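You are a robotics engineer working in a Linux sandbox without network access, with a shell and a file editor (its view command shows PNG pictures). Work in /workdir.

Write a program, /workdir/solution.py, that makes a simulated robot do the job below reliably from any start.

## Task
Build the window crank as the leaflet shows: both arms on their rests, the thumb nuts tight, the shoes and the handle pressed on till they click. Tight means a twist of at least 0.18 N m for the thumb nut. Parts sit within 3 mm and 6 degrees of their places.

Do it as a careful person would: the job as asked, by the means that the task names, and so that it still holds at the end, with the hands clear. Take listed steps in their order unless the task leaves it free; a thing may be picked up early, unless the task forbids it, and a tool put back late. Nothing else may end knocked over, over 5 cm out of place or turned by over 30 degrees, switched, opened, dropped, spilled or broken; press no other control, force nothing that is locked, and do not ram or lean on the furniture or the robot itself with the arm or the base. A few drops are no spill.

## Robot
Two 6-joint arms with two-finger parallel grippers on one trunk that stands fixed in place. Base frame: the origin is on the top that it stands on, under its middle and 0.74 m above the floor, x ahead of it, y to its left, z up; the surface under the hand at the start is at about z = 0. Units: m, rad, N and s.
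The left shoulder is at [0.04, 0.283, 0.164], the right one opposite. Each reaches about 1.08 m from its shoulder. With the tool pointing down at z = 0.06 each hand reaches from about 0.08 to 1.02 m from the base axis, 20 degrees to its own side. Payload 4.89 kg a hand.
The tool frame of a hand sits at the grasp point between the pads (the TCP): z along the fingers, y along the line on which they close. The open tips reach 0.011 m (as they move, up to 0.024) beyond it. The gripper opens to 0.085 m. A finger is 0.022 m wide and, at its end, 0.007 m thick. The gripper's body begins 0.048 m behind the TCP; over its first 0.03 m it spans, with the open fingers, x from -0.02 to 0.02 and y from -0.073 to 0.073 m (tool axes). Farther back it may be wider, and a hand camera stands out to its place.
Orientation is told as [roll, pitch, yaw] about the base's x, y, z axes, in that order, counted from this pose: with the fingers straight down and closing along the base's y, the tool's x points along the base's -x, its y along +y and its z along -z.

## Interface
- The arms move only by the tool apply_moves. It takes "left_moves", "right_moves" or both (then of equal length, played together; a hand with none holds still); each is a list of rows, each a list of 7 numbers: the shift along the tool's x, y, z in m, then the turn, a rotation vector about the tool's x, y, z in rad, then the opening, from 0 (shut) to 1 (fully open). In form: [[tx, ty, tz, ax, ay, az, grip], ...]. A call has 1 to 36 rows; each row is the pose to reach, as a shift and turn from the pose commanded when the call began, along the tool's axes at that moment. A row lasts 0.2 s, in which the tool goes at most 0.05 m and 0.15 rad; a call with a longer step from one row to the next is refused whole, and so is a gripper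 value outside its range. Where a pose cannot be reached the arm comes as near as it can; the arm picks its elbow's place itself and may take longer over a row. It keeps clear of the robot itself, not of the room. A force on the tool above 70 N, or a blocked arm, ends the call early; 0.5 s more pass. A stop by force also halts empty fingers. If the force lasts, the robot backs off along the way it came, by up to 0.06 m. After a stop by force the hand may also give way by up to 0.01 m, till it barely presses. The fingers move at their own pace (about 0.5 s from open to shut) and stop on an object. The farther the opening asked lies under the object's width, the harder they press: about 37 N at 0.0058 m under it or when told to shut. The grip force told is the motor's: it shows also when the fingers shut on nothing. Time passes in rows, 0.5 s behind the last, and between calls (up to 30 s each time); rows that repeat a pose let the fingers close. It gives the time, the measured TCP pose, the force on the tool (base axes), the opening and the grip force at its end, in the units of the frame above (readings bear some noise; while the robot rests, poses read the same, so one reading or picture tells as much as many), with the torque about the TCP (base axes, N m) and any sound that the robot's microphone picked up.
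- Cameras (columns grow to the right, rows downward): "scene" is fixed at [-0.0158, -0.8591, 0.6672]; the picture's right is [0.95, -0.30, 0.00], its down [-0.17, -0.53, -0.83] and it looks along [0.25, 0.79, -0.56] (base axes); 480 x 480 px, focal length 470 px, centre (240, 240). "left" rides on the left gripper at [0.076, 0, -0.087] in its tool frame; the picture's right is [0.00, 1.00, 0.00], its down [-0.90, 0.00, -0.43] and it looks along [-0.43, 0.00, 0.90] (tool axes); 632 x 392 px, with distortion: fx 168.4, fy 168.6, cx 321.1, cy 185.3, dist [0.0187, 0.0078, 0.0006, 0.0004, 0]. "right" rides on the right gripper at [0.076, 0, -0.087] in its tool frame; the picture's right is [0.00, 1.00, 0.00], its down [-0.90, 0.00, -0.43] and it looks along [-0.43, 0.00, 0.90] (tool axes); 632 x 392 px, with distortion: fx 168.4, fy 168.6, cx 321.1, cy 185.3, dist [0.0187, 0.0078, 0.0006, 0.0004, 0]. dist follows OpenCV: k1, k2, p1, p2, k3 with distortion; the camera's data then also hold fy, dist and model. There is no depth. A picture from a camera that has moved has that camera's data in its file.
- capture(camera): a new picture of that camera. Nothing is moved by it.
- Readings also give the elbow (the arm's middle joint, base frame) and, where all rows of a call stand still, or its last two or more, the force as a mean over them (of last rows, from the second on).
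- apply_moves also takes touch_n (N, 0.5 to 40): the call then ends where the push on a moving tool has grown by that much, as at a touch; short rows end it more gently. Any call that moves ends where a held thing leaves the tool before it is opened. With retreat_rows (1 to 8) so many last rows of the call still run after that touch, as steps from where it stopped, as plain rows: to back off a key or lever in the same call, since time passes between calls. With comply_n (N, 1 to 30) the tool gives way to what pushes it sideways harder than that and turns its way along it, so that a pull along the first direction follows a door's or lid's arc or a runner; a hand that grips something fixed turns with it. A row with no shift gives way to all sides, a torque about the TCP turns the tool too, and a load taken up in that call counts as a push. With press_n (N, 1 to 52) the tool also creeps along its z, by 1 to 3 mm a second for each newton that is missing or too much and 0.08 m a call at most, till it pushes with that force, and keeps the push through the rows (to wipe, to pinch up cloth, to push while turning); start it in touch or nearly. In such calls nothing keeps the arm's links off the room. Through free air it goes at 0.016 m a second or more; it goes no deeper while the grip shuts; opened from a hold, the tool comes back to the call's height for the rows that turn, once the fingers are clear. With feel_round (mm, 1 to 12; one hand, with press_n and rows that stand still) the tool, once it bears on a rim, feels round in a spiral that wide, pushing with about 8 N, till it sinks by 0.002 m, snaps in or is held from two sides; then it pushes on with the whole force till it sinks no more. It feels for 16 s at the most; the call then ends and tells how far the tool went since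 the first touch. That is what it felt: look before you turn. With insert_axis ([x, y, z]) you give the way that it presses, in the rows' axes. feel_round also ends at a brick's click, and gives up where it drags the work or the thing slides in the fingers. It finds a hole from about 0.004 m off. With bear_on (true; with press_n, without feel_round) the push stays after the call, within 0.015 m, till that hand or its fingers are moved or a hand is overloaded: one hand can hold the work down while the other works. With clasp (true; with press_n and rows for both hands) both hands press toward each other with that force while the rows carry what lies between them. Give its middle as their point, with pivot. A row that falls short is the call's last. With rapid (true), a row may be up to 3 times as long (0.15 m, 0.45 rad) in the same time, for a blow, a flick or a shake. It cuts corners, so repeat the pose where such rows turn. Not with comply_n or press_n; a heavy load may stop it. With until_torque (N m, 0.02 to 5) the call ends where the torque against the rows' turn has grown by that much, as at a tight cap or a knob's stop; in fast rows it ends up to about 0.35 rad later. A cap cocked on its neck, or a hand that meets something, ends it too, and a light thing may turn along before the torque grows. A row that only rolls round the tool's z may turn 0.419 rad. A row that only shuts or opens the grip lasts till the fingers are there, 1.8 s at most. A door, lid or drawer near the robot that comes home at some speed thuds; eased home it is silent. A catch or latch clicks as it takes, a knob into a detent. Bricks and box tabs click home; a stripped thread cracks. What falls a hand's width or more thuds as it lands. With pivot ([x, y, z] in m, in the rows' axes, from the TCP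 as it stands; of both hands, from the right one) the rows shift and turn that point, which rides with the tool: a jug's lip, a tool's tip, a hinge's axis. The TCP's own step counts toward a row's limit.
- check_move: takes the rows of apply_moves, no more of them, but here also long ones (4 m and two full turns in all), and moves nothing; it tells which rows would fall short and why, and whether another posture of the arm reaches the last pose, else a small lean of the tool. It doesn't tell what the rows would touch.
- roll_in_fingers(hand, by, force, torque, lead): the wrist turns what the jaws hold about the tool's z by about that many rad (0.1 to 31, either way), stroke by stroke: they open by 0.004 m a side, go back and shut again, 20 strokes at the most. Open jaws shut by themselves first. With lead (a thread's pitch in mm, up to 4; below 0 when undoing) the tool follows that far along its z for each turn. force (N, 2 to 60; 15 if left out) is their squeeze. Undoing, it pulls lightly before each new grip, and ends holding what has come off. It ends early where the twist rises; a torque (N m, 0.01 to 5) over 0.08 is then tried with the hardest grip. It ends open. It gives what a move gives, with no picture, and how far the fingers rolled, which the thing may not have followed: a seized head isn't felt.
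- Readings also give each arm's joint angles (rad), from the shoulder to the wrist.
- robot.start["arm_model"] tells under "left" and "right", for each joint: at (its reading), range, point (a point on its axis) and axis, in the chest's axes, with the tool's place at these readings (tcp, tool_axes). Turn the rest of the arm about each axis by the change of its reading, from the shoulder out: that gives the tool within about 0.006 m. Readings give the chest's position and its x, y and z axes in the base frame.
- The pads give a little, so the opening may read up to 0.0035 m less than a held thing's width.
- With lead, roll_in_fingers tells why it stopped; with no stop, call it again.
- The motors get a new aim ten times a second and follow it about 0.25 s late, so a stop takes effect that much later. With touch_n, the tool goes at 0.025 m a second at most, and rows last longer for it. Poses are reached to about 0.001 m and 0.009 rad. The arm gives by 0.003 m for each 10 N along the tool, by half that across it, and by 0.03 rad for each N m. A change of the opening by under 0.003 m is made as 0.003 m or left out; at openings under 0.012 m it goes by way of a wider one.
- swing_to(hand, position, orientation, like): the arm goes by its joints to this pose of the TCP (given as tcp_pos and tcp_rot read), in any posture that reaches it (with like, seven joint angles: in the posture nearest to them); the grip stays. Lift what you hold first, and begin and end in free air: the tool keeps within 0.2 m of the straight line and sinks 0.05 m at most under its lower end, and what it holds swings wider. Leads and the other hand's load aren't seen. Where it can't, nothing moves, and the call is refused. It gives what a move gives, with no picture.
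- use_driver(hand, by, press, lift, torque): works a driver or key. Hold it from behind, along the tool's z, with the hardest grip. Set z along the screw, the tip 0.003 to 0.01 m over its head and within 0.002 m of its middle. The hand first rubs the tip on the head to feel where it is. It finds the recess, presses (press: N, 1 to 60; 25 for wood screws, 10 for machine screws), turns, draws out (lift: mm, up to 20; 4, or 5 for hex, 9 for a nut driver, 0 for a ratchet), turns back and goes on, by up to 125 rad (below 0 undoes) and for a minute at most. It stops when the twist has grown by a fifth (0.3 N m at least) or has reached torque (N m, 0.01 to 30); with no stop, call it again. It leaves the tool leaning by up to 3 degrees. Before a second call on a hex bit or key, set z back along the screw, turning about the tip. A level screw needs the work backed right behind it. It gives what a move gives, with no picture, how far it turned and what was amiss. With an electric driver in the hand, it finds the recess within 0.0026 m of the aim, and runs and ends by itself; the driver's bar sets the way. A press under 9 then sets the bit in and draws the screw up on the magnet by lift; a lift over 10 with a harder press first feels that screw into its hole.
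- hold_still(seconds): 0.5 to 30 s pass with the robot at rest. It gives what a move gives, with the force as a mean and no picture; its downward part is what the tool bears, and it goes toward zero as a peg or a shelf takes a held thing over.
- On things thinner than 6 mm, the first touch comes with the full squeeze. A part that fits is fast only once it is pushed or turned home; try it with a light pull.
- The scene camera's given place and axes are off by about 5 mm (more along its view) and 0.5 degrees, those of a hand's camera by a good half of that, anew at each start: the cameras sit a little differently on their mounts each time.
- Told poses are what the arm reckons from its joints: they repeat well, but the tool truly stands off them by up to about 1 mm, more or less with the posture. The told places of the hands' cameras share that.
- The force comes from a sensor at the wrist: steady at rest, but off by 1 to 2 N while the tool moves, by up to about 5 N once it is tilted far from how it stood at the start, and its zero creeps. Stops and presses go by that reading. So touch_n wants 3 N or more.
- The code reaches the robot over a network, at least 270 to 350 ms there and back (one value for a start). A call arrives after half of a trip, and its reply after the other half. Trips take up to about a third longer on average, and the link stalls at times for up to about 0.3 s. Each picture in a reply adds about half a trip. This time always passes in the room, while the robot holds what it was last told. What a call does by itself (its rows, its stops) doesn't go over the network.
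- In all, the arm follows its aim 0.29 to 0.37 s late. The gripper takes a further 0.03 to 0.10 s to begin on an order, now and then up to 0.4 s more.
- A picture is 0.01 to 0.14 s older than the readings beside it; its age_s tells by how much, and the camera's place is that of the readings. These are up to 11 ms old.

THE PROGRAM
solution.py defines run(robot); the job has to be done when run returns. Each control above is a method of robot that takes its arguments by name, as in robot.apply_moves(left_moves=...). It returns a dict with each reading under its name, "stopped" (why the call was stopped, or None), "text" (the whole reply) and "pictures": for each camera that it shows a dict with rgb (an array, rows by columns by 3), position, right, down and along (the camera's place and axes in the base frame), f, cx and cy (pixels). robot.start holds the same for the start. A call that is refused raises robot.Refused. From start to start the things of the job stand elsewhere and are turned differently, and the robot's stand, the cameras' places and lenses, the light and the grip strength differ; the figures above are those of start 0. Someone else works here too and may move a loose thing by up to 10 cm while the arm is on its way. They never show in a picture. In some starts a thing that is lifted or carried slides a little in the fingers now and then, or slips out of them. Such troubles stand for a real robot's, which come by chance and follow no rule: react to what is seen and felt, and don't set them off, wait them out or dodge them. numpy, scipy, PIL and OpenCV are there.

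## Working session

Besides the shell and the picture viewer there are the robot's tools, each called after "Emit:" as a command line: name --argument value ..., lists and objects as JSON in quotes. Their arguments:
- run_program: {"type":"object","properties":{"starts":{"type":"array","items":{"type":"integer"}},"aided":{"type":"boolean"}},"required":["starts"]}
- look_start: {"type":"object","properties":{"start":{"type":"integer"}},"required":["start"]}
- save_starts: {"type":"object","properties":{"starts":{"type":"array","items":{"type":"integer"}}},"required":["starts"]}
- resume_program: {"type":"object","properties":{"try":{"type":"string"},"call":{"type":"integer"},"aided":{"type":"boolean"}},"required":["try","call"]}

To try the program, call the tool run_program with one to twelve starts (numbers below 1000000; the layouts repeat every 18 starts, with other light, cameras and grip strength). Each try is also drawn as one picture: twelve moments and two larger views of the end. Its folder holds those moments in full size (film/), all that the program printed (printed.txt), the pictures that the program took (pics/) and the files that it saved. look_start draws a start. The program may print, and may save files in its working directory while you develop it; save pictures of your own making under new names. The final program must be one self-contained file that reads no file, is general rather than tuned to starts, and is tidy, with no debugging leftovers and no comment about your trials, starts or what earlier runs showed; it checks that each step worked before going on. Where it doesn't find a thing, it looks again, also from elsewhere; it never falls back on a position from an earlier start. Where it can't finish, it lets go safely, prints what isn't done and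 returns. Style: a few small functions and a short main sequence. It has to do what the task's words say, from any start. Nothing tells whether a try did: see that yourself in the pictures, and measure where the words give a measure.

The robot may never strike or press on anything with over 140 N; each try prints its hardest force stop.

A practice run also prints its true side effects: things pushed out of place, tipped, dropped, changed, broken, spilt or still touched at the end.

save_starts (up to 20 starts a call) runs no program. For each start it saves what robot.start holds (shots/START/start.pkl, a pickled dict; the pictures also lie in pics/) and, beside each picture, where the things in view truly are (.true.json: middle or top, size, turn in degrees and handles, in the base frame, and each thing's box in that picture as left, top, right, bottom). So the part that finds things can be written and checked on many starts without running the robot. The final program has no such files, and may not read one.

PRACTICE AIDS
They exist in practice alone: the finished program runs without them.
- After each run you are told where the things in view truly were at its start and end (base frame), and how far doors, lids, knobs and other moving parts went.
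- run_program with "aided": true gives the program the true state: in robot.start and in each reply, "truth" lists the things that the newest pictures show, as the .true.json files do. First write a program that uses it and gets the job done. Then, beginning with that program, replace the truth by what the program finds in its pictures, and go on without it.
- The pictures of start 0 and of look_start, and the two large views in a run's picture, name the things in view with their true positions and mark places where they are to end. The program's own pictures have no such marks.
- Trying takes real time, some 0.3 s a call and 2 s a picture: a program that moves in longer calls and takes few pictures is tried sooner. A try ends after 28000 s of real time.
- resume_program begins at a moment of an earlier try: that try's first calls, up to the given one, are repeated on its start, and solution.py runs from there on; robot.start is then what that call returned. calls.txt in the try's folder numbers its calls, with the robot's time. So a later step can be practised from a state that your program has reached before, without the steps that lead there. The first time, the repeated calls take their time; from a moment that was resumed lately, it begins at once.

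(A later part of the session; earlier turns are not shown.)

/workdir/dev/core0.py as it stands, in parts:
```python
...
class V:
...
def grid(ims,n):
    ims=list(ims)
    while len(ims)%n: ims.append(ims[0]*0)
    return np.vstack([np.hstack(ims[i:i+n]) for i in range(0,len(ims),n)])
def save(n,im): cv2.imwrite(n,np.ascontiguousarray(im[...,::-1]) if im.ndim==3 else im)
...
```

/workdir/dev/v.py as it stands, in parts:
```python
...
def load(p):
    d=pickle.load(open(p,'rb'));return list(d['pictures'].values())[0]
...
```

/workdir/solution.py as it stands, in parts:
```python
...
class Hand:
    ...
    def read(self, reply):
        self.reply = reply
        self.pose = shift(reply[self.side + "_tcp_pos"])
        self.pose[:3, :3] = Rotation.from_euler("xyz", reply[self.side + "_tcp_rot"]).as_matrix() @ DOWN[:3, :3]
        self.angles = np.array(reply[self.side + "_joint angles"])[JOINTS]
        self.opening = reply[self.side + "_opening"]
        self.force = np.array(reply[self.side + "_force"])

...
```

Emit:
run_program --starts '[18,19,20,21,22,23,24,25,26]' --aided true

```text
start 18: the program ran to its end; ended at 213 s after 85 calls; force stops 0; side effects: none; picture: runs/007_start18/film.png
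truly, at the start (base frame, m): crank operator base middle [0.333, -0.049, 0.056], turned -90.0 degrees; bushing middle [0.281, 0.162, 0.011], turned 177.0 degrees; gear arm middle [0.308, 0.315, 0.028], turned 177.0 degrees; bushing middle [0.318, 0.367, 0.011], turned -97.0 degrees; gear arm middle [0.303, 0.225, 0.028], turned 177.0 degrees; worm shaft middle [0.355, -0.285, 0.025], turned -90.0 degrees; gear cover middle [0.365, -0.437, 0.015], turned 161.0 degrees; thumb nut middle [0.265, -0.441, 0.009], turned 176.0 degrees; thumb nut middle [0.442, -0.339, 0.009], turned -85.0 degrees; crank handle middle [0.169, -0.335, 0.019], turned -21.0 degrees; leaflet middle [0.535, 0.03, 0.133], turned -89.0 degrees; gear parts board middle [0.262, 0.272, 0.011], turned -93.0 degrees; worm parts board middle [0.28, -0.335, 0.013], turned -90.0 degrees
truly, at the end (base frame, m): crank operator base middle [0.333, -0.049, 0.056], turned -90.0 degrees; gear arm middle [0.308, 0.315, 0.028], turned 177.0 degrees; bushing middle [0.318, 0.367, 0.011], turned -97.0 degrees; gear arm middle [0.303, 0.225, 0.028], turned 177.0 degrees; worm shaft middle [0.355, -0.285, 0.025], turned -90.0 degrees; gear cover middle [0.365, -0.437, 0.015], turned 161.0 degrees; slide shoe middle [0.129, 0.294, 0.016], turned 75.0 degrees; thumb nut middle [0.265, -0.441, 0.009], turned 176.0 degrees; slide shoe middle [0.12, 0.19, 0.016], turned 132.0 degrees; thumb nut middle [0.442, -0.339, 0.009], turned -85.0 degrees; crank handle middle [0.169, -0.335, 0.019], turned -21.0 degrees; worm parts board middle [0.28, -0.335, 0.013], turned -90.0 degrees
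38 22

start 19: the program ran to its end; ended at 226 s after 86 calls; force stops 0; side effects: none; picture: runs/007_start19/film.png
truly, at the start (base frame, m): crank operator base middle [0.321, 0.015, 0.056], turned -91.0 degrees; bushing middle [0.229, 0.221, 0.006], turned 159.0 degrees; gear arm middle [0.356, 0.378, 0.028], turned 176.0 degrees; bushing middle [0.361, 0.429, 0.011], turned 128.0 degrees; gear arm middle [0.35, 0.288, 0.028], turned 176.0 degrees; worm shaft middle [0.405, -0.235, 0.025], turned -90.0 degrees; gear cover middle [0.305, -0.285, 0.018], turned -90.0 degrees; slide shoe middle [0.236, 0.425, 0.016], turned -146.0 degrees; thumb nut middle [0.473, -0.334, 0.018], turned 75.0 degrees; slide shoe middle [0.468, 0.326, 0.007], turned -141.0 degrees; thumb nut middle [0.176, -0.353, 0.01], turned -3.0 degrees; crank handle middle [0.219, -0.286, 0.019], turned -20.0 degrees; leaflet middle [0.59, 0.02, 0.133], turned -90.0 degrees; gear parts board middle [0.31, 0.336, 0.011], turned -94.0 degrees; faucet body middle [0.4, 0.69, 0.071], turned -90.0 degrees
truly, at the end (base frame, m): crank operator base middle [0.321, 0.015, 0.056], turned -91.0 degrees; bushing middle [0.229, 0.221, 0.006], turned 159.0 degrees; gear arm middle [0.356, 0.378, 0.028], turned 176.0 degrees; bushing middle [0.361, 0.429, 0.011], turned 128.0 degrees; worm shaft middle [0.405, -0.235, 0.025], turned -90.0 degrees; gear cover middle [0.305, -0.285, 0.018], turned -90.0 degrees; slide shoe middle [0.236, 0.425, 0.016], turned -146.0 degrees; thumb nut middle [0.473, -0.334, 0.018], turned 75.0 degrees; thumb nut middle [0.176, -0.353, 0.01], turned -3.0 degrees; crank handle middle [0.219, -0.286, 0.019], turned -20.0 degrees; worm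 parts board middle [0.33, -0.285, 0.013], turned -90.0 degrees
38 20

start 20: the program ran to its end; ended at 252 s after 88 calls; force stops 0; side effects: none; picture: runs/007_start20/film.png
truly, at the start (base frame, m): crank operator base middle [0.36, -0.048, 0.056], turned -89.0 degrees; bushing middle [0.265, 0.358, 0.015], turned 108.0 degrees; gear arm middle [0.373, 0.32, 0.028], turned -180.0 degrees; gear arm middle [0.373, 0.23, 0.028], turned -180.0 degrees; worm shaft middle [0.405, -0.285, 0.025], turned -90.0 degrees; gear cover middle [0.343, -0.44, 0.014], turned 11.0 degrees; slide shoe middle [0.23, 0.306, 0.016], turned -2.0 degrees; thumb nut middle [0.462, -0.232, 0.009], turned -141.0 degrees; slide shoe middle [0.215, 0.193, 0.016], turned 22.0 degrees; thumb nut middle [0.4, -0.345, 0.018], turned 29.0 degrees; crank handle middle [0.219, -0.335, 0.019], turned -20.0 degrees; leaflet middle [0.59, -0.03, 0.133], turned -90.0 degrees; worm parts board middle [0.33, -0.335, 0.013], turned -90.0 degrees; gear parts board middle [0.33, 0.275, 0.011], turned -90.0 degrees
truly, at the end (base frame, m): crank operator base middle [0.36, -0.048, 0.056], turned -89.0 degrees; bushing middle [0.265, 0.358, 0.015], turned 108.0 degrees; gear arm middle [0.373, 0.32, 0.028], turned -180.0 degrees; bushing middle [0.189, 0.38, 0.006], turned 99.0 degrees; gear arm middle [0.373, 0.23, 0.028], turned -180.0 degrees; worm shaft middle [0.405, -0.285, 0.025], turned -90.0 degrees; gear cover middle [0.343, -0.44, 0.014], turned 11.0 degrees; slide shoe middle [0.23, 0.306, 0.016], turned -2.0 degrees; thumb nut middle [0.462, -0.232, 0.009], turned -141.0 degrees; thumb nut middle [0.4, -0.345, 0.018], turned 29.0 degrees; crank handle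 middle [0.219, -0.335, 0.019], turned -20.0 degrees; worm parts board middle [0.33, -0.335, 0.013], turned -90.0 degrees
38 20

start 21: the program ran to its end; ended at 247 s after 91 calls; force stops 0; side effects: none; picture: runs/007_start21/film.png
truly, at the start (base frame, m): crank operator base middle [0.315, 0.111, 0.056], turned -122.0 degrees; bushing middle [0.324, 0.529, 0.006], turned 74.0 degrees; gear arm middle [0.366, 0.461, 0.028], turned 179.0 degrees; bushing middle [0.259, 0.418, 0.015], turned -108.0 degrees; gear arm middle [0.365, 0.371, 0.028], turned 179.0 degrees; worm shaft middle [0.405, -0.135, 0.025], turned -90.0 degrees; gear cover middle [0.305, -0.185, 0.018], turned -90.0 degrees; slide shoe middle [0.203, 0.528, 0.007], turned -123.0 degrees; thumb nut middle [0.272, -0.269, 0.018], turned 2.0 degrees; slide shoe middle [0.159, 0.332, 0.009], turned 88.0 degrees; thumb nut middle [0.424, -0.273, 0.018], turned -157.0 degrees; crank handle middle [0.219, -0.186, 0.019], turned -21.0 degrees; leaflet middle [0.593, 0.119, 0.133], turned -89.0 degrees; faucet body middle [0.4, 0.79, 0.071], turned -90.0 degrees; worm parts board middle [0.33, -0.185, 0.013], turned -90.0 degrees
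truly, at the end (base frame, m): crank operator base middle [0.315, 0.111, 0.056], turned -122.0 degrees; gear arm middle [0.366, 0.461, 0.028], turned 179.0 degrees; gear arm middle [0.365, 0.371, 0.028], turned 179.0 degrees; worm shaft middle [0.405, -0.135, 0.025], turned -90.0 degrees; gear cover middle [0.305, -0.185, 0.018], turned -90.0 degrees; thumb nut middle [0.272, -0.269, 0.018], turned 2.0 degrees; slide shoe middle [0.159, 0.332, 0.009], turned 88.0 degrees; thumb nut middle [0.424, -0.273, 0.018], turned -157.0 degrees; crank handle middle [0.219, -0.186, 0.019], turned -21.0 degrees; worm parts board middle [0.33, -0.185, 0.013], turned -90.0 degrees; olive pizza slice middle [0.25, -0.65, 0.021], turned -90.0 degrees; serving board middle [0.25, -0.65, 0.005], turned -90.0 degrees
38 20

start 22: the program ran to its end; ended at 204 s after 87 calls; force stops 0; side effects: none; picture: runs/007_start22/film.png
truly, at the start (base frame, m): crank operator base middle [0.316, 0.018, 0.056], turned -107.0 degrees; bushing middle [0.407, 0.43, 0.006], turned 13.0 degrees; gear arm middle [0.373, 0.37, 0.028], turned 180.0 degrees; bushing middle [0.489, 0.353, 0.006], turned 92.0 degrees; gear arm middle [0.373, 0.28, 0.028], turned 180.0 degrees; worm shaft middle [0.405, -0.235, 0.025], turned -90.0 degrees; gear cover middle [0.305, -0.285, 0.018], turned -90.0 degrees; slide shoe middle [0.492, 0.293, 0.007], turned -118.0 degrees; thumb nut middle [0.398, -0.274, 0.018], turned 146.0 degrees; thumb nut middle [0.263, -0.385, 0.01], turned -47.0 degrees; crank handle middle [0.219, -0.286, 0.019], turned -20.0 degrees; leaflet middle [0.594, 0.012, 0.133], turned -91.0 degrees; faucet body middle [0.4, 0.69, 0.071], turned -90.0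 degrees
truly, at the end (base frame, m): crank operator base middle [0.316, 0.018, 0.056], turned -107.0 degrees; bushing middle [0.407, 0.43, 0.006], turned 13.0 degrees; gear arm middle [0.373, 0.37, 0.028], turned 180.0 degrees; worm shaft middle [0.405, -0.235, 0.025], turned -90.0 degrees; gear cover middle [0.305, -0.285, 0.018], turned -90.0 degrees; thumb nut middle [0.398, -0.274, 0.018], turned 146.0 degrees; slide shoe middle [0.221, 0.357, 0.016], turned 63.0 degrees; thumb nut middle [0.263, -0.385, 0.01], turned -47.0 degrees; crank handle middle [0.219, -0.286, 0.019], turned -20.0 degrees; worm parts board middle [0.33, -0.285, 0.013], turned -90.0 degrees
38 20

start 23: the program ran to its end; ended at 211 s after 86 calls; force stops 0; side effects: none; picture: runs/007_start23/film.png
truly, at the start (base frame, m): crank operator base middle [0.331, 0.011, 0.056], turned 77.0 degrees; bushing middle [0.365, 0.228, 0.011], turned 123.0 degrees; gear arm middle [0.373, 0.37, 0.028], turned -180.0 degrees; bushing middle [0.192, 0.355, 0.015], turned 36.0 degrees; gear arm middle [0.373, 0.28, 0.028], turned -180.0 degrees; worm shaft middle [0.405, -0.235, 0.025], turned -90.0 degrees; gear cover middle [0.325, -0.342, 0.018], turned -110.0 degrees; thumb nut middle [0.484, -0.365, 0.012], turned -178.0 degrees; slide shoe middle [0.202, 0.411, 0.016], turned 78.0 degrees; thumb nut middle [0.409, -0.281, 0.018], turned -147.0 degrees; crank handle middle [0.219, -0.286, 0.019], turned -21.0 degrees; leaflet middle [0.59, 0.02, 0.133], turned -90.0 degrees; gear parts board middle [0.33, 0.325, 0.011], turned -90.0 degrees; faucet body middle [0.4, 0.69, 0.071], turned -90.0 degrees; worm parts board middle [0.33, -0.285, 0.013], turned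 -90.0 degrees
truly, at the end (base frame, m): crank operator base middle [0.331, 0.011, 0.056], turned 77.0 degrees; bushing middle [0.365, 0.228, 0.011], turned 123.0 degrees; gear arm middle [0.373, 0.37, 0.028], turned -180.0 degrees; bushing middle [0.192, 0.355, 0.015], turned 36.0 degrees; gear arm middle [0.373, 0.28, 0.028], turned -180.0 degrees; worm shaft middle [0.405, -0.235, 0.025], turned -90.0 degrees; gear cover middle [0.325, -0.342, 0.018], turned -110.0 degrees; slide shoe middle [0.211, 0.242, 0.016], turned -86.0 degrees; thumb nut middle [0.484, -0.365, 0.012], turned -178.0 degrees; slide shoe middle [0.202, 0.411, 0.016], turned 78.0 degrees; thumb nut middle [0.409, -0.281, 0.018], turned -147.0 degrees; crank handle middle [0.219, -0.286, 0.019], turned -21.0 degrees; worm parts board middle [0.33, -0.285, 0.013], turned -90.0 degrees
38 19

start 24: the program crashed; ended at 147 s after 57 calls; force stops 0; side effects: none; picture: runs/007_start24/film.png
truly, at the start (base frame, m): crank operator base middle [0.347, 0.022, 0.056], turned -91.0 degrees; bushing middle [0.308, 0.43, 0.006], turned -48.0 degrees; gear arm middle [0.373, 0.37, 0.028], turned 180.0 degrees; gear arm middle [0.373, 0.28, 0.028], turned 180.0 degrees; worm shaft middle [0.405, -0.235, 0.025], turned -90.0 degrees; gear cover middle [0.298, -0.229, 0.018], turned 89.0 degrees; slide shoe middle [0.368, 0.222, 0.009], turned 175.0 degrees; thumb nut middle [0.425, -0.295, 0.018], turned -119.0 degrees; slide shoe middle [0.197, 0.414, 0.016], turned -118.0 degrees; thumb nut middle [0.29, -0.384, 0.01], turned -176.0 degrees; crank handle middle [0.219, -0.286, 0.019], turned -19.0 degrees; leaflet middle [0.595, 0.038, 0.133], turned -90.0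 degrees; faucet body middle [0.4, 0.69, 0.071], turned -90.0 degrees; gear parts board middle [0.33, 0.325, 0.011], turned -90.0 degrees; worm parts board middle [0.33, -0.285, 0.013], turned -90.0 degrees
truly, at the end (base frame, m): crank operator base middle [0.347, 0.022, 0.056], turned -91.0 degrees; bushing middle [0.308, 0.43, 0.006], turned -48.0 degrees; gear arm middle [0.373, 0.37, 0.028], turned 180.0 degrees; bushing middle [0.17, 0.243, 0.006], turned -179.0 degrees; gear arm middle [0.373, 0.28, 0.028], turned 180.0 degrees; slide shoe middle [0.368, 0.222, 0.009], turned 175.0 degrees; slide shoe middle [0.197, 0.414, 0.016], turned -118.0 degrees; crank handle middle [0.219, -0.286, 0.019], turned -19.0 degrees; gear parts board middle [0.33, 0.325, 0.011], turned -90.0 degrees; faucet body middle [0.4, 0.69, 0.071], turned -90.0 degrees
23 20
Traceback (most recent call last):
  File "solution.py", line 564, in run
    v=cell.look_at(np.array(t['centre']),0.19 if n in('gear arm','gear cover') else 0.145,[h for h in cell.hands if h.side==vs[0].d['side']] if vs else None,vs)
  File "solution.py", line 514, in look_at
    self.travel(hand, T)
    ~~~~~~~~~~~^^^^^^^^^
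  File "solution.py", line 492, in travel
    raise Trouble(f"there is no clear way for the {hand.side} hand")
<run_path>.Trouble: there is no clear way for the right hand

start 25: the program ran to its end; ended at 214 s after 83 calls; force stops 0; side effects: none; picture: runs/007_start25/film.png
truly, at the start (base frame, m): crank operator base middle [0.351, -0.076, 0.056], turned -85.0 degrees; bushing middle [0.267, 0.157, 0.015], turned -8.0 degrees; gear arm middle [0.373, 0.27, 0.028], turned -180.0 degrees; bushing middle [0.182, 0.329, 0.006], turned -93.0 degrees; gear arm middle [0.373, 0.18, 0.028], turned -180.0 degrees; worm shaft middle [0.405, -0.335, 0.025], turned -90.0 degrees; gear cover middle [0.305, -0.385, 0.018], turned -90.0 degrees; slide shoe middle [0.222, 0.23, 0.016], turned 46.0 degrees; thumb nut middle [0.491, -0.347, 0.009], turned -131.0 degrees; slide shoe middle [0.16, 0.195, 0.007], turned 146.0 degrees; thumb nut middle [0.207, -0.274, 0.013], turned 9.0 degrees; crank handle middle [0.219, -0.385, 0.019], turned -20.0 degrees; leaflet middle [0.588, -0.062, 0.133], turned -90.0 degrees; gear parts board middle [0.33, 0.225, 0.011], turned -90.0 degrees; worm parts board middle [0.33, -0.385, 0.013], turned -90.0 degrees
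truly, at the end (base frame, m): crank operator base middle [0.351, -0.076, 0.056], turned -85.0 degrees; gear arm middle [0.373, 0.27, 0.028], turned -180.0 degrees; bushing middle [0.182, 0.329, 0.006], turned -93.0 degrees; gear arm middle [0.373, 0.18, 0.028], turned -180.0 degrees; worm shaft middle [0.405, -0.335, 0.025], turned -90.0 degrees; gear cover middle [0.305, -0.385, 0.018], turned -90.0 degrees; thumb nut middle [0.491, -0.347, 0.009], turned -131.0 degrees; slide shoe middle [0.16, 0.195, 0.007], turned 146.0 degrees; thumb nut middle [0.207, -0.274, 0.013], turned 9.0 degrees; crank handle middle [0.219, -0.385, 0.019], turned -20.0 degrees; worm parts board middle [0.33, -0.385, 0.013], turned -90.0 degrees
38 17

start 26: the program ran to its end; ended at 223 s after 86 calls; force stops 0; side effects: none; picture: runs/007_start26/film.png
truly, at the start (base frame, m): crank operator base middle [0.329, 0.023, 0.056], turned -90.0 degrees; gear arm middle [0.373, 0.37, 0.028], turned -180.0 degrees; bushing middle [0.187, 0.327, 0.015], turned 134.0 degrees; gear arm middle [0.373, 0.28, 0.028], turned -180.0 degrees; worm shaft middle [0.403, -0.267, 0.025], turned -97.0 degrees; gear cover middle [0.322, -0.384, 0.018], turned -1.0 degrees; thumb nut middle [0.409, -0.32, 0.018], turned -20.0 degrees; slide shoe middle [0.164, 0.272, 0.009], turned 76.0 degrees; thumb nut middle [0.397, -0.188, 0.009], turned -173.0 degrees; leaflet middle [0.59, 0.02, 0.133], turned -90.0 degrees; gear parts board middle [0.33, 0.325, 0.011], turned -90.0 degrees; worm parts board middle [0.323, -0.307, 0.013], turned -97.0 degrees; faucet body middle [0.4, 0.69, 0.071], turned -90.0 degrees
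truly, at the end (base frame, m): crank operator base middle [0.329, 0.023, 0.056], turned -90.0 degrees; gear arm middle [0.373, 0.37, 0.028], turned -180.0 degrees; bushing middle [0.187, 0.327, 0.015], turned 134.0 degrees; worm shaft middle [0.403, -0.267, 0.025], turned -97.0 degrees; gear cover middle [0.322, -0.384, 0.018], turned -1.0 degrees; thumb nut middle [0.409, -0.32, 0.018], turned -20.0 degrees; thumb nut middle [0.397, -0.188, 0.009], turned -173.0 degrees; crank handle middle [0.212, -0.293, 0.019], turned -28.0 degrees; worm parts board middle [0.323, -0.307, 0.013], turned -97.0 degrees
38 20
```

```bash
cd /workdir; ls runs | tail -9 | tr '\n' ' '; du -sh runs; df -h . | tail -1
```

```text
007_start18 007_start19 007_start20 007_start21 007_start22 007_start23 007_start24 007_start25 007_start26 449M	runs
/dev/vda        252G  1.9G   80G   3% /
```

Emit:
run_program --starts '[27,28,29,30,31,32,33,34,35]' --aided true

```text
start 27: the program ran to its end; ended at 220 s after 91 calls; force stops 0; side effects: none; picture: runs/008_start27/film.png
truly, at the start (base frame, m): crank operator base middle [0.259, 0.044, 0.056], turned 137.0 degrees; bushing middle [0.18, 0.411, 0.015], turned 149.0 degrees; gear arm middle [0.315, 0.419, 0.028], turned -173.0 degrees; bushing middle [0.202, 0.349, 0.015], turned 96.0 degrees; gear arm middle [0.326, 0.33, 0.028], turned -173.0 degrees; worm shaft middle [0.355, -0.235, 0.025], turned -90.0 degrees; gear cover middle [0.255, -0.285, 0.018], turned -90.0 degrees; slide shoe middle [0.203, 0.277, 0.016], turned 157.0 degrees; thumb nut middle [0.191, -0.351, 0.018], turned 71.0 degrees; slide shoe middle [0.155, 0.311, 0.016], turned 132.0 degrees; thumb nut middle [0.217, -0.186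, 0.012], turned -11.0 degrees; crank handle middle [0.169, -0.286, 0.019], turned -20.0 degrees; faucet body middle [0.35, 0.69, 0.071], turned -90.0 degrees; leaflet middle [0.542, 0.028, 0.133], turned -89.0 degrees; leaflet middle [0.544, 1.03, 0.133], turned -90.0 degrees
truly, at the end (base frame, m): crank operator base middle [0.259, 0.044, 0.056], turned 137.0 degrees; bushing middle [0.18, 0.411, 0.015], turned 149.0 degrees; gear arm middle [0.315, 0.419, 0.028], turned -173.0 degrees; gear arm middle [0.326, 0.33, 0.028], turned -173.0 degrees; worm shaft middle [0.355, -0.235, 0.025], turned -90.0 degrees; gear cover middle [0.255, -0.285, 0.018], turned -90.0 degrees; thumb nut middle [0.191, -0.351, 0.018], turned 71.0 degrees; thumb nut middle [0.217, -0.186, 0.012], turned -11.0 degrees; crank handle middle [0.169, -0.286, 0.019], turned -20.0 degrees; worm parts board middle [0.28, -0.285, 0.013], turned -90.0 degrees
38 21

start 28: the program ran to its end; ended at 201 s after 83 calls; force stops 0; side effects: none; picture: runs/008_start28/film.png
truly, at the start (base frame, m): crank operator base middle [0.371, -0.082, 0.056], turned -91.0 degrees; bushing middle [0.19, 0.123, 0.011], turned -180.0 degrees; gear arm middle [0.371, 0.266, 0.028], turned -180.0 degrees; bushing middle [0.167, 0.312, 0.011], turned -112.0 degrees; gear arm middle [0.371, 0.176, 0.028], turned -180.0 degrees; worm shaft middle [0.405, -0.335, 0.025], turned -90.0 degrees; gear cover middle [0.305, -0.385, 0.018], turned -90.0 degrees; slide shoe middle [0.271, 0.329, 0.007], turned 134.0 degrees; thumb nut middle [0.237, -0.491, 0.009], turned 44.0 degrees; slide shoe middle [0.259, 0.229, 0.016], turned -151.0 degrees; thumb nut middle [0.376, -0.491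, 0.009], turned -116.0 degrees; crank handle middle [0.219, -0.386, 0.019], turned -20.0 degrees; leaflet middle [0.594, -0.088, 0.133], turned -91.0 degrees; worm parts board middle [0.33, -0.385, 0.013], turned -90.0 degrees; gear parts board middle [0.328, 0.22, 0.011], turned -90.0 degrees
truly, at the end (base frame, m): crank operator base middle [0.371, -0.082, 0.056], turned -91.0 degrees; bushing middle [0.19, 0.123, 0.011], turned -180.0 degrees; gear arm middle [0.371, 0.266, 0.028], turned -180.0 degrees; bushing middle [0.167, 0.312, 0.011], turned -112.0 degrees; gear arm middle [0.371, 0.176, 0.028], turned -180.0 degrees; worm shaft middle [0.405, -0.335, 0.025], turned -90.0 degrees; gear cover middle [0.305, -0.385, 0.018], turned -90.0 degrees; slide shoe middle [0.271, 0.329, 0.007], turned 134.0 degrees; thumb nut middle [0.237, -0.491, 0.009], turned 44.0 degrees; slide shoe middle [0.259, 0.229, 0.016], turned -151.0 degrees; thumb nut middle [0.376, -0.491, 0.009], turned -116.0 degrees; crank handle middle [0.219, -0.386, 0.019], turned -20.0 degrees; worm parts board middle [0.33, -0.385, 0.013], turned -90.0 degrees
38 18

start 29: the program ran to its end; ended at 212 s after 84 calls; force stops 0; side effects: none; picture: runs/008_start29/film.png
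truly, at the start (base frame, m): crank operator base middle [0.386, -0.065, 0.056], turned -87.0 degrees; bushing middle [0.247, 0.181, 0.015], turned 57.0 degrees; gear arm middle [0.373, 0.27, 0.028], turned 180.0 degrees; bushing middle [0.263, 0.333, 0.006], turned -40.0 degrees; gear arm middle [0.373, 0.18, 0.028], turned 180.0 degrees; worm shaft middle [0.402, -0.346, 0.025], turned -91.0 degrees; gear cover middle [0.324, -0.441, 0.018], turned -118.0 degrees; slide shoe middle [0.188, 0.174, 0.016], turned 110.0 degrees; thumb nut middle [0.22, -0.315, 0.018], turned -89.0 degrees; slide shoe middle [0.171, 0.272, 0.007], turned 140.0 degrees; thumb nut middle [0.33, -0.295, 0.012], turned -36.0 degrees; crank handle middle [0.215, -0.392, 0.019], turned -21.0 degrees; leaflet middle [0.59, -0.08, 0.133], turned -90.0 degrees; gear parts board middle [0.33, 0.225, 0.011], turned -90.0 degrees; worm parts board middle [0.326, -0.394, 0.013], turned -91.0 degrees
truly, at the end (base frame, m): crank operator base middle [0.386, -0.065, 0.056], turned -87.0 degrees; bushing middle [0.257, 0.27, 0.015], turned 53.0 degrees; gear arm middle [0.373, 0.27, 0.028], turned 180.0 degrees; bushing middle [0.263, 0.333, 0.006], turned -40.0 degrees; gear arm middle [0.373, 0.18, 0.028], turned 180.0 degrees; worm shaft middle [0.402, -0.346, 0.025], turned -91.0 degrees; gear cover middle [0.324, -0.441, 0.018], turned -118.0 degrees; slide shoe middle [0.188, 0.174, 0.016], turned 110.0 degrees; thumb nut middle [0.22, -0.315, 0.018], turned -89.0 degrees; slide shoe middle [0.171, 0.272, 0.007], turned 140.0 degrees; thumb nut middle [0.33, -0.295, 0.012], turned -36.0 degrees; crank handle middle [0.215, -0.392, 0.019], turned -21.0 degrees; worm parts board middle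 [0.326, -0.394, 0.013], turned -91.0 degrees; leaflet middle [0.59, -0.08, 0.133], turned -90.0 degrees
38 22

start 30: the program ran to its end; ended at 256 s after 89 calls; force stops 0; side effects: none; picture: runs/008_start30/film.png
truly, at the start (base frame, m): crank operator base middle [0.417, 0.03, 0.056], turned -89.0 degrees; bushing middle [0.291, 0.39, 0.015], turned -110.0 degrees; gear arm middle [0.423, 0.421, 0.028], turned -170.0 degrees; gear arm middle [0.439, 0.332, 0.028], turned -170.0 degrees; worm shaft middle [0.405, -0.235, 0.025], turned -90.0 degrees; gear cover middle [0.312, -0.321, 0.018], turned 93.0 degrees; slide shoe middle [0.304, 0.222, 0.007], turned 30.0 degrees; thumb nut middle [0.441, -0.175, 0.013], turned 90.0 degrees; slide shoe middle [0.263, 0.342, 0.016], turned -65.0 degrees; thumb nut middle [0.486, -0.392, 0.009], turned -152.0 degrees; crank handle middle [0.219, -0.286, 0.019], turned -20.0 degrees; leaflet middle [0.593, 0.019, 0.133], turned -89.0 degrees; gear parts board middle [0.388, 0.369, 0.011], turned -80.0 degrees; faucet body middle [0.4, 0.69, 0.071], turned -90.0 degrees; worm parts board middle [0.33, -0.285, 0.013], turned -90.0 degrees
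truly, at the end (base frame, m): crank operator base middle [0.417, 0.03, 0.056], turned -89.0 degrees; bushing middle [0.291, 0.39, 0.015], turned -110.0 degrees; gear arm middle [0.423, 0.421, 0.028], turned -170.0 degrees; bushing middle [0.17, 0.3, 0.006], turned 70.0 degrees; gear arm middle [0.439, 0.332, 0.028], turned -170.0 degrees; worm shaft middle [0.405, -0.235, 0.025], turned -90.0 degrees; gear cover middle [0.312, -0.321, 0.018], turned 93.0 degrees; slide shoe middle [0.304, 0.222, 0.007], turned 30.0 degrees; thumb nut middle [0.441, -0.175, 0.013], turned 90.0 degrees; slide shoe middle [0.263, 0.342, 0.016], turned -65.0 degrees; thumb nut middle [0.486, -0.392, 0.009], turned -152.0 degrees; crank handle middle [0.219, -0.286, 0.019], turned -20.0 degrees; worm parts board middle [0.33, -0.285, 0.013], turned -90.0 degrees
38 20

start 31: the program ran to its end; ended at 211 s after 85 calls; force stops 0; side effects: none; picture: runs/008_start31/film.png
truly, at the start (base frame, m): crank operator base middle [0.297, -0.338, 0.056], turned -93.0 degrees; bushing middle [0.442, -0.062, 0.006], turned 48.0 degrees; gear arm middle [0.323, 0.02, 0.028], turned -180.0 degrees; bushing middle [0.383, -0.128, 0.006], turned -69.0 degrees; gear arm middle [0.323, -0.07, 0.028], turned -180.0 degrees; worm shaft middle [0.343, -0.597, 0.025], turned -94.0 degrees; gear cover middle [0.126, -0.737, 0.009], turned -15.0 degrees; slide shoe middle [0.121, -0.107, 0.007], turned -20.0 degrees; thumb nut middle [0.371, -0.739, 0.018], turned 6.0 degrees; slide shoe middle [0.134, 0.078, 0.009], turned 15.0 degrees; thumb nut middle [0.395, -0.641, 0.018], turned -144.0 degrees; crank handle middle [0.154, -0.636, 0.019], turned -25.0 degrees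; gear parts board middle [0.28, -0.025, 0.011], turned -90.0 degrees; leaflet middle [0.541, -0.338, 0.133], turned -89.0 degrees; worm parts board middle [0.265, -0.642, 0.013], turned -94.0 degrees; basil pizza slice middle [0.285, -1.1, 0.021], turned -93.0 degrees
truly, at the end (base frame, m): crank operator base middle [0.297, -0.338, 0.056], turned -93.0 degrees; bushing middle [0.442, -0.062, 0.006], turned 48.0 degrees; gear arm middle [0.323, 0.02, 0.028], turned -180.0 degrees; bushing middle [0.383, -0.128, 0.006], turned -69.0 degrees; gear arm middle [0.323, -0.07, 0.028], turned -180.0 degrees; worm shaft middle [0.343, -0.597, 0.025], turned -94.0 degrees; gear cover middle [0.126, -0.737, 0.009], turned -15.0 degrees; slide shoe middle [0.121, -0.107, 0.007], turned -20.0 degrees; thumb nut middle [0.371, -0.739, 0.018], turned 6.0 degrees; slide shoe middle [0.134, 0.078, 0.009], turned 15.0 degrees; thumb nut middle [0.395, -0.641, 0.018], turned -144.0 degrees; crank handle middle [0.154, -0.636, 0.019], turned -25.0 degrees; worm parts board middle [0.265, -0.642, 0.013], turned -94.0 degrees; gear parts board middle [0.28, -0.025, 0.011], turned -90.0 degrees; leaflet middle [0.541, -0.338, 0.133], turned -89.0 degrees; faucet body middle [0.35, 0.34, 0.071], turned -90.0 degrees
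38 20

start 32: the program ran to its end; ended at 221 s after 87 calls; force stops 0; side effects: none; picture: runs/008_start32/film.png
truly, at the start (base frame, m): crank operator base middle [0.396, 0.03, 0.056], turned -81.0 degrees; bushing middle [0.337, 0.432, 0.006], turned 129.0 degrees; gear arm middle [0.373, 0.37, 0.028], turned -180.0 degrees; bushing middle [0.176, 0.389, 0.011], turned 0.0 degrees; gear arm middle [0.373, 0.28, 0.028], turned -180.0 degrees; worm shaft middle [0.405, -0.235, 0.025], turned -90.0 degrees; gear cover middle [0.419, -0.381, 0.015], turned 86.0 degrees; slide shoe middle [0.27, 0.424, 0.007], turned 157.0 degrees; thumb nut middle [0.328, -0.371, 0.018], turned 114.0 degrees; slide shoe middle [0.218, 0.217, 0.009], turned -163.0 degrees; crank handle middle [0.219, -0.285, 0.019], turned -21.0 degrees; leaflet middle [0.59, 0.018, 0.133], turned -89.0 degrees; gear parts board middle [0.33, 0.325, 0.011], turned -90.0 degrees; worm parts board middle [0.33, -0.285, 0.013], turned -90.0 degrees
truly, at the end (base frame, m): crank operator base middle [0.396, 0.03, 0.056], turned -81.0 degrees; bushing middle [0.337, 0.432, 0.006], turned 129.0 degrees; gear arm middle [0.373, 0.37, 0.028], turned -180.0 degrees; bushing middle [0.176, 0.389, 0.011], turned 0.0 degrees; gear arm middle [0.373, 0.28, 0.028], turned -180.0 degrees; worm shaft middle [0.405, -0.235, 0.025], turned -90.0 degrees; gear cover middle [0.419, -0.381, 0.015], turned 86.0 degrees; slide shoe middle [0.27, 0.424, 0.007], turned 157.0 degrees; thumb nut middle [0.328, -0.371, 0.018], turned 114.0 degrees; slide shoe middle [0.218, 0.217, 0.009], turned -163.0 degrees; thumb nut middle [0.266, -0.384, 0.011], turned 0.0 degrees; crank handle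 middle [0.219, -0.285, 0.019], turned -21.0 degrees; worm parts board middle [0.33, -0.285, 0.013], turned -90.0 degrees; olive pizza slice middle [0.25, -0.75, 0.021], turned -90.0 degrees; serving board middle [0.25, -0.75, 0.005], turned -90.0 degrees; pepperoni pizza slice middle [0.165, -0.75, 0.021], turned -87.0 degrees
38 20

start 33: the program ran to its end; ended at 220 s after 89 calls; force stops 0; side effects: none; picture: runs/008_start33/film.png
truly, at the start (base frame, m): crank operator base middle [0.322, -0.071, 0.056], turned -75.0 degrees; bushing middle [0.216, 0.332, 0.006], turned 49.0 degrees; gear arm middle [0.323, 0.27, 0.028], turned -180.0 degrees; bushing middle [0.121, 0.247, 0.006], turned -44.0 degrees; gear arm middle [0.323, 0.18, 0.028], turned -180.0 degrees; worm shaft middle [0.355, -0.335, 0.025], turned -90.0 degrees; gear cover middle [0.257, -0.331, 0.018], turned -96.0 degrees; slide shoe middle [0.219, 0.18, 0.016], turned 32.0 degrees; thumb nut middle [0.44, -0.365, 0.009], turned 37.0 degrees; slide shoe middle [0.125, 0.174, 0.011], turned 79.0 degrees; thumb nut middle [0.257, -0.417, 0.018], turned -180.0 degrees; leaflet middle [0.54, -0.08, 0.133], turned -90.0 degrees; gear parts board middle [0.28, 0.225, 0.011], turned -90.0 degrees; worm parts board middle [0.28, -0.385, 0.013], turned -90.0 degrees
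truly, at the end (base frame, m): crank operator base middle [0.322, -0.071, 0.056], turned -75.0 degrees; gear arm middle [0.323, 0.27, 0.028], turned -180.0 degrees; bushing middle [0.121, 0.247, 0.006], turned -44.0 degrees; gear arm middle [0.323, 0.18, 0.028], turned -180.0 degrees; worm shaft middle [0.355, -0.335, 0.025], turned -90.0 degrees; gear cover middle [0.257, -0.331, 0.018], turned -96.0 degrees; slide shoe middle [0.219, 0.18, 0.016], turned 32.0 degrees; thumb nut middle [0.44, -0.365, 0.009], turned 37.0 degrees; slide shoe middle [0.125, 0.174, 0.011], turned 79.0 degrees; thumb nut middle [0.257, -0.417, 0.018], turned -180.0 degrees; crank handle middle [0.169, -0.386, 0.019], turned -19.0 degrees; worm parts board middle [0.28, -0.385, 0.013], turned -90.0 degrees
38 18

start 34: the program ran to its end; ended at 204 s after 83 calls; force stops 0; side effects: none; picture: runs/008_start34/film.png
truly, at the start (base frame, m): crank operator base middle [0.364, -0.02, 0.056], turned -93.0 degrees; bushing middle [0.204, 0.164, 0.006], turned -114.0 degrees; gear arm middle [0.373, 0.32, 0.028], turned 180.0 degrees; bushing middle [0.178, 0.361, 0.011], turned 88.0 degrees; gear arm middle [0.373, 0.23, 0.028], turned 180.0 degrees; worm shaft middle [0.386, -0.274, 0.025], turned -87.0 degrees; gear cover middle [0.199, -0.438, 0.013], turned 8.0 degrees; slide shoe middle [0.223, 0.218, 0.016], turned -150.0 degrees; thumb nut middle [0.41, -0.308, 0.018], turned -79.0 degrees; slide shoe middle [0.176, 0.236, 0.007], turned 146.0 degrees; thumb nut middle [0.276, -0.293, 0.018], turned -122.0 degrees; crank handle middle [0.203, -0.335, 0.019], turned -17.0 degrees; leaflet middle [0.594, -0.015, 0.133], turned -90.0 degrees;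 worm parts board middle [0.314, -0.329, 0.013], turned -87.0 degrees; gear parts board middle [0.33, 0.275, 0.011], turned -90.0 degrees
truly, at the end (base frame, m): crank operator base middle [0.364, -0.02, 0.056], turned -93.0 degrees; bushing middle [0.204, 0.164, 0.006], turned -114.0 degrees; bushing middle [0.178, 0.361, 0.011], turned 88.0 degrees; worm shaft middle [0.386, -0.274, 0.025], turned -87.0 degrees; gear cover middle [0.199, -0.438, 0.013], turned 8.0 degrees; thumb nut middle [0.41, -0.308, 0.018], turned -79.0 degrees; slide shoe middle [0.176, 0.236, 0.007], turned 146.0 degrees; thumb nut middle [0.276, -0.293, 0.018], turned -122.0 degrees; crank handle middle [0.203, -0.335, 0.019], turned -17.0 degrees; worm parts board middle [0.314, -0.329, 0.013], turned -87.0 degrees
38 19

start 35: the program ran to its end; ended at 232 s after 88 calls; force stops 0; side effects: none; picture: runs/008_start35/film.png
truly, at the start (base frame, m): crank operator base middle [0.336, 0.015, 0.056], turned -115.0 degrees; bushing middle [0.25, 0.263, 0.015], turned 1.0 degrees; gear arm middle [0.338, 0.4, 0.028], turned -169.0 degrees; bushing middle [0.17, 0.307, 0.015], turned -154.0 degrees; gear arm middle [0.356, 0.312, 0.028], turned -169.0 degrees; worm shaft middle [0.389, -0.234, 0.025], turned -91.0 degrees; gear cover middle [0.468, -0.332, 0.015], turned -4.0 degrees; slide shoe middle [0.244, 0.344, 0.016], turned -147.0 degrees; thumb nut middle [0.46, -0.392, 0.009], turned -176.0 degrees; slide shoe middle [0.213, 0.225, 0.007], turned -167.0 degrees; thumb nut middle [0.332, -0.363, 0.018], turned 175.0 degrees; crank handle middle [0.202, -0.282, 0.019], turned -21.0 degrees; leaflet middle [0.581, -0.05, 0.133], turned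 -89.0 degrees; gear parts board middle [0.304, 0.348, 0.011], turned -79.0 degrees; worm parts board middle [0.313, -0.283, 0.013], turned -91.0 degrees
truly, at the end (base frame, m): crank operator base middle [0.336, 0.015, 0.056], turned -115.0 degrees; gear arm middle [0.338, 0.4, 0.028], turned -169.0 degrees; bushing middle [0.17, 0.307, 0.015], turned -154.0 degrees; gear arm middle [0.356, 0.312, 0.028], turned -169.0 degrees; worm shaft middle [0.389, -0.234, 0.025], turned -91.0 degrees; gear cover middle [0.468, -0.332, 0.015], turned -4.0 degrees; slide shoe middle [0.244, 0.344, 0.016], turned -147.0 degrees; thumb nut middle [0.46, -0.392, 0.009], turned -176.0 degrees; slide shoe middle [0.213, 0.225, 0.007], turned -167.0 degrees; thumb nut middle [0.332, -0.363, 0.018], turned 175.0 degrees; crank handle middle [0.202, -0.282, 0.019], turned -21.0 degrees; worm parts board middle [0.313, -0.283, 0.013], turned -91.0 degrees; leaflet middle [0.581, -0.05, 0.133], turned -89.0 degrees
38 20
```

```bash
cd /workdir
cat >> dev/core0.py <<'E'
import glob
def data(s):
    d=pickle.load(open(glob.glob(f'/workdir/runs/00[78]_start{s}/data.pkl')[0],'rb'))
    for e in d['log']:
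        e['v']=V(e['pic'],e['opening']);e['v'].side=e['side']
    return d
E
python3 - <<'E'
exec(open('/workdir/dev/core0.py').read())
d=data(23)
save('/tmp/a.png',grid([e['pic']['rgb'][:250][::-1,::-1] for e in d['log'] if e['tag'] in('survey','board')],2))
E
```

```text
(no output)
```

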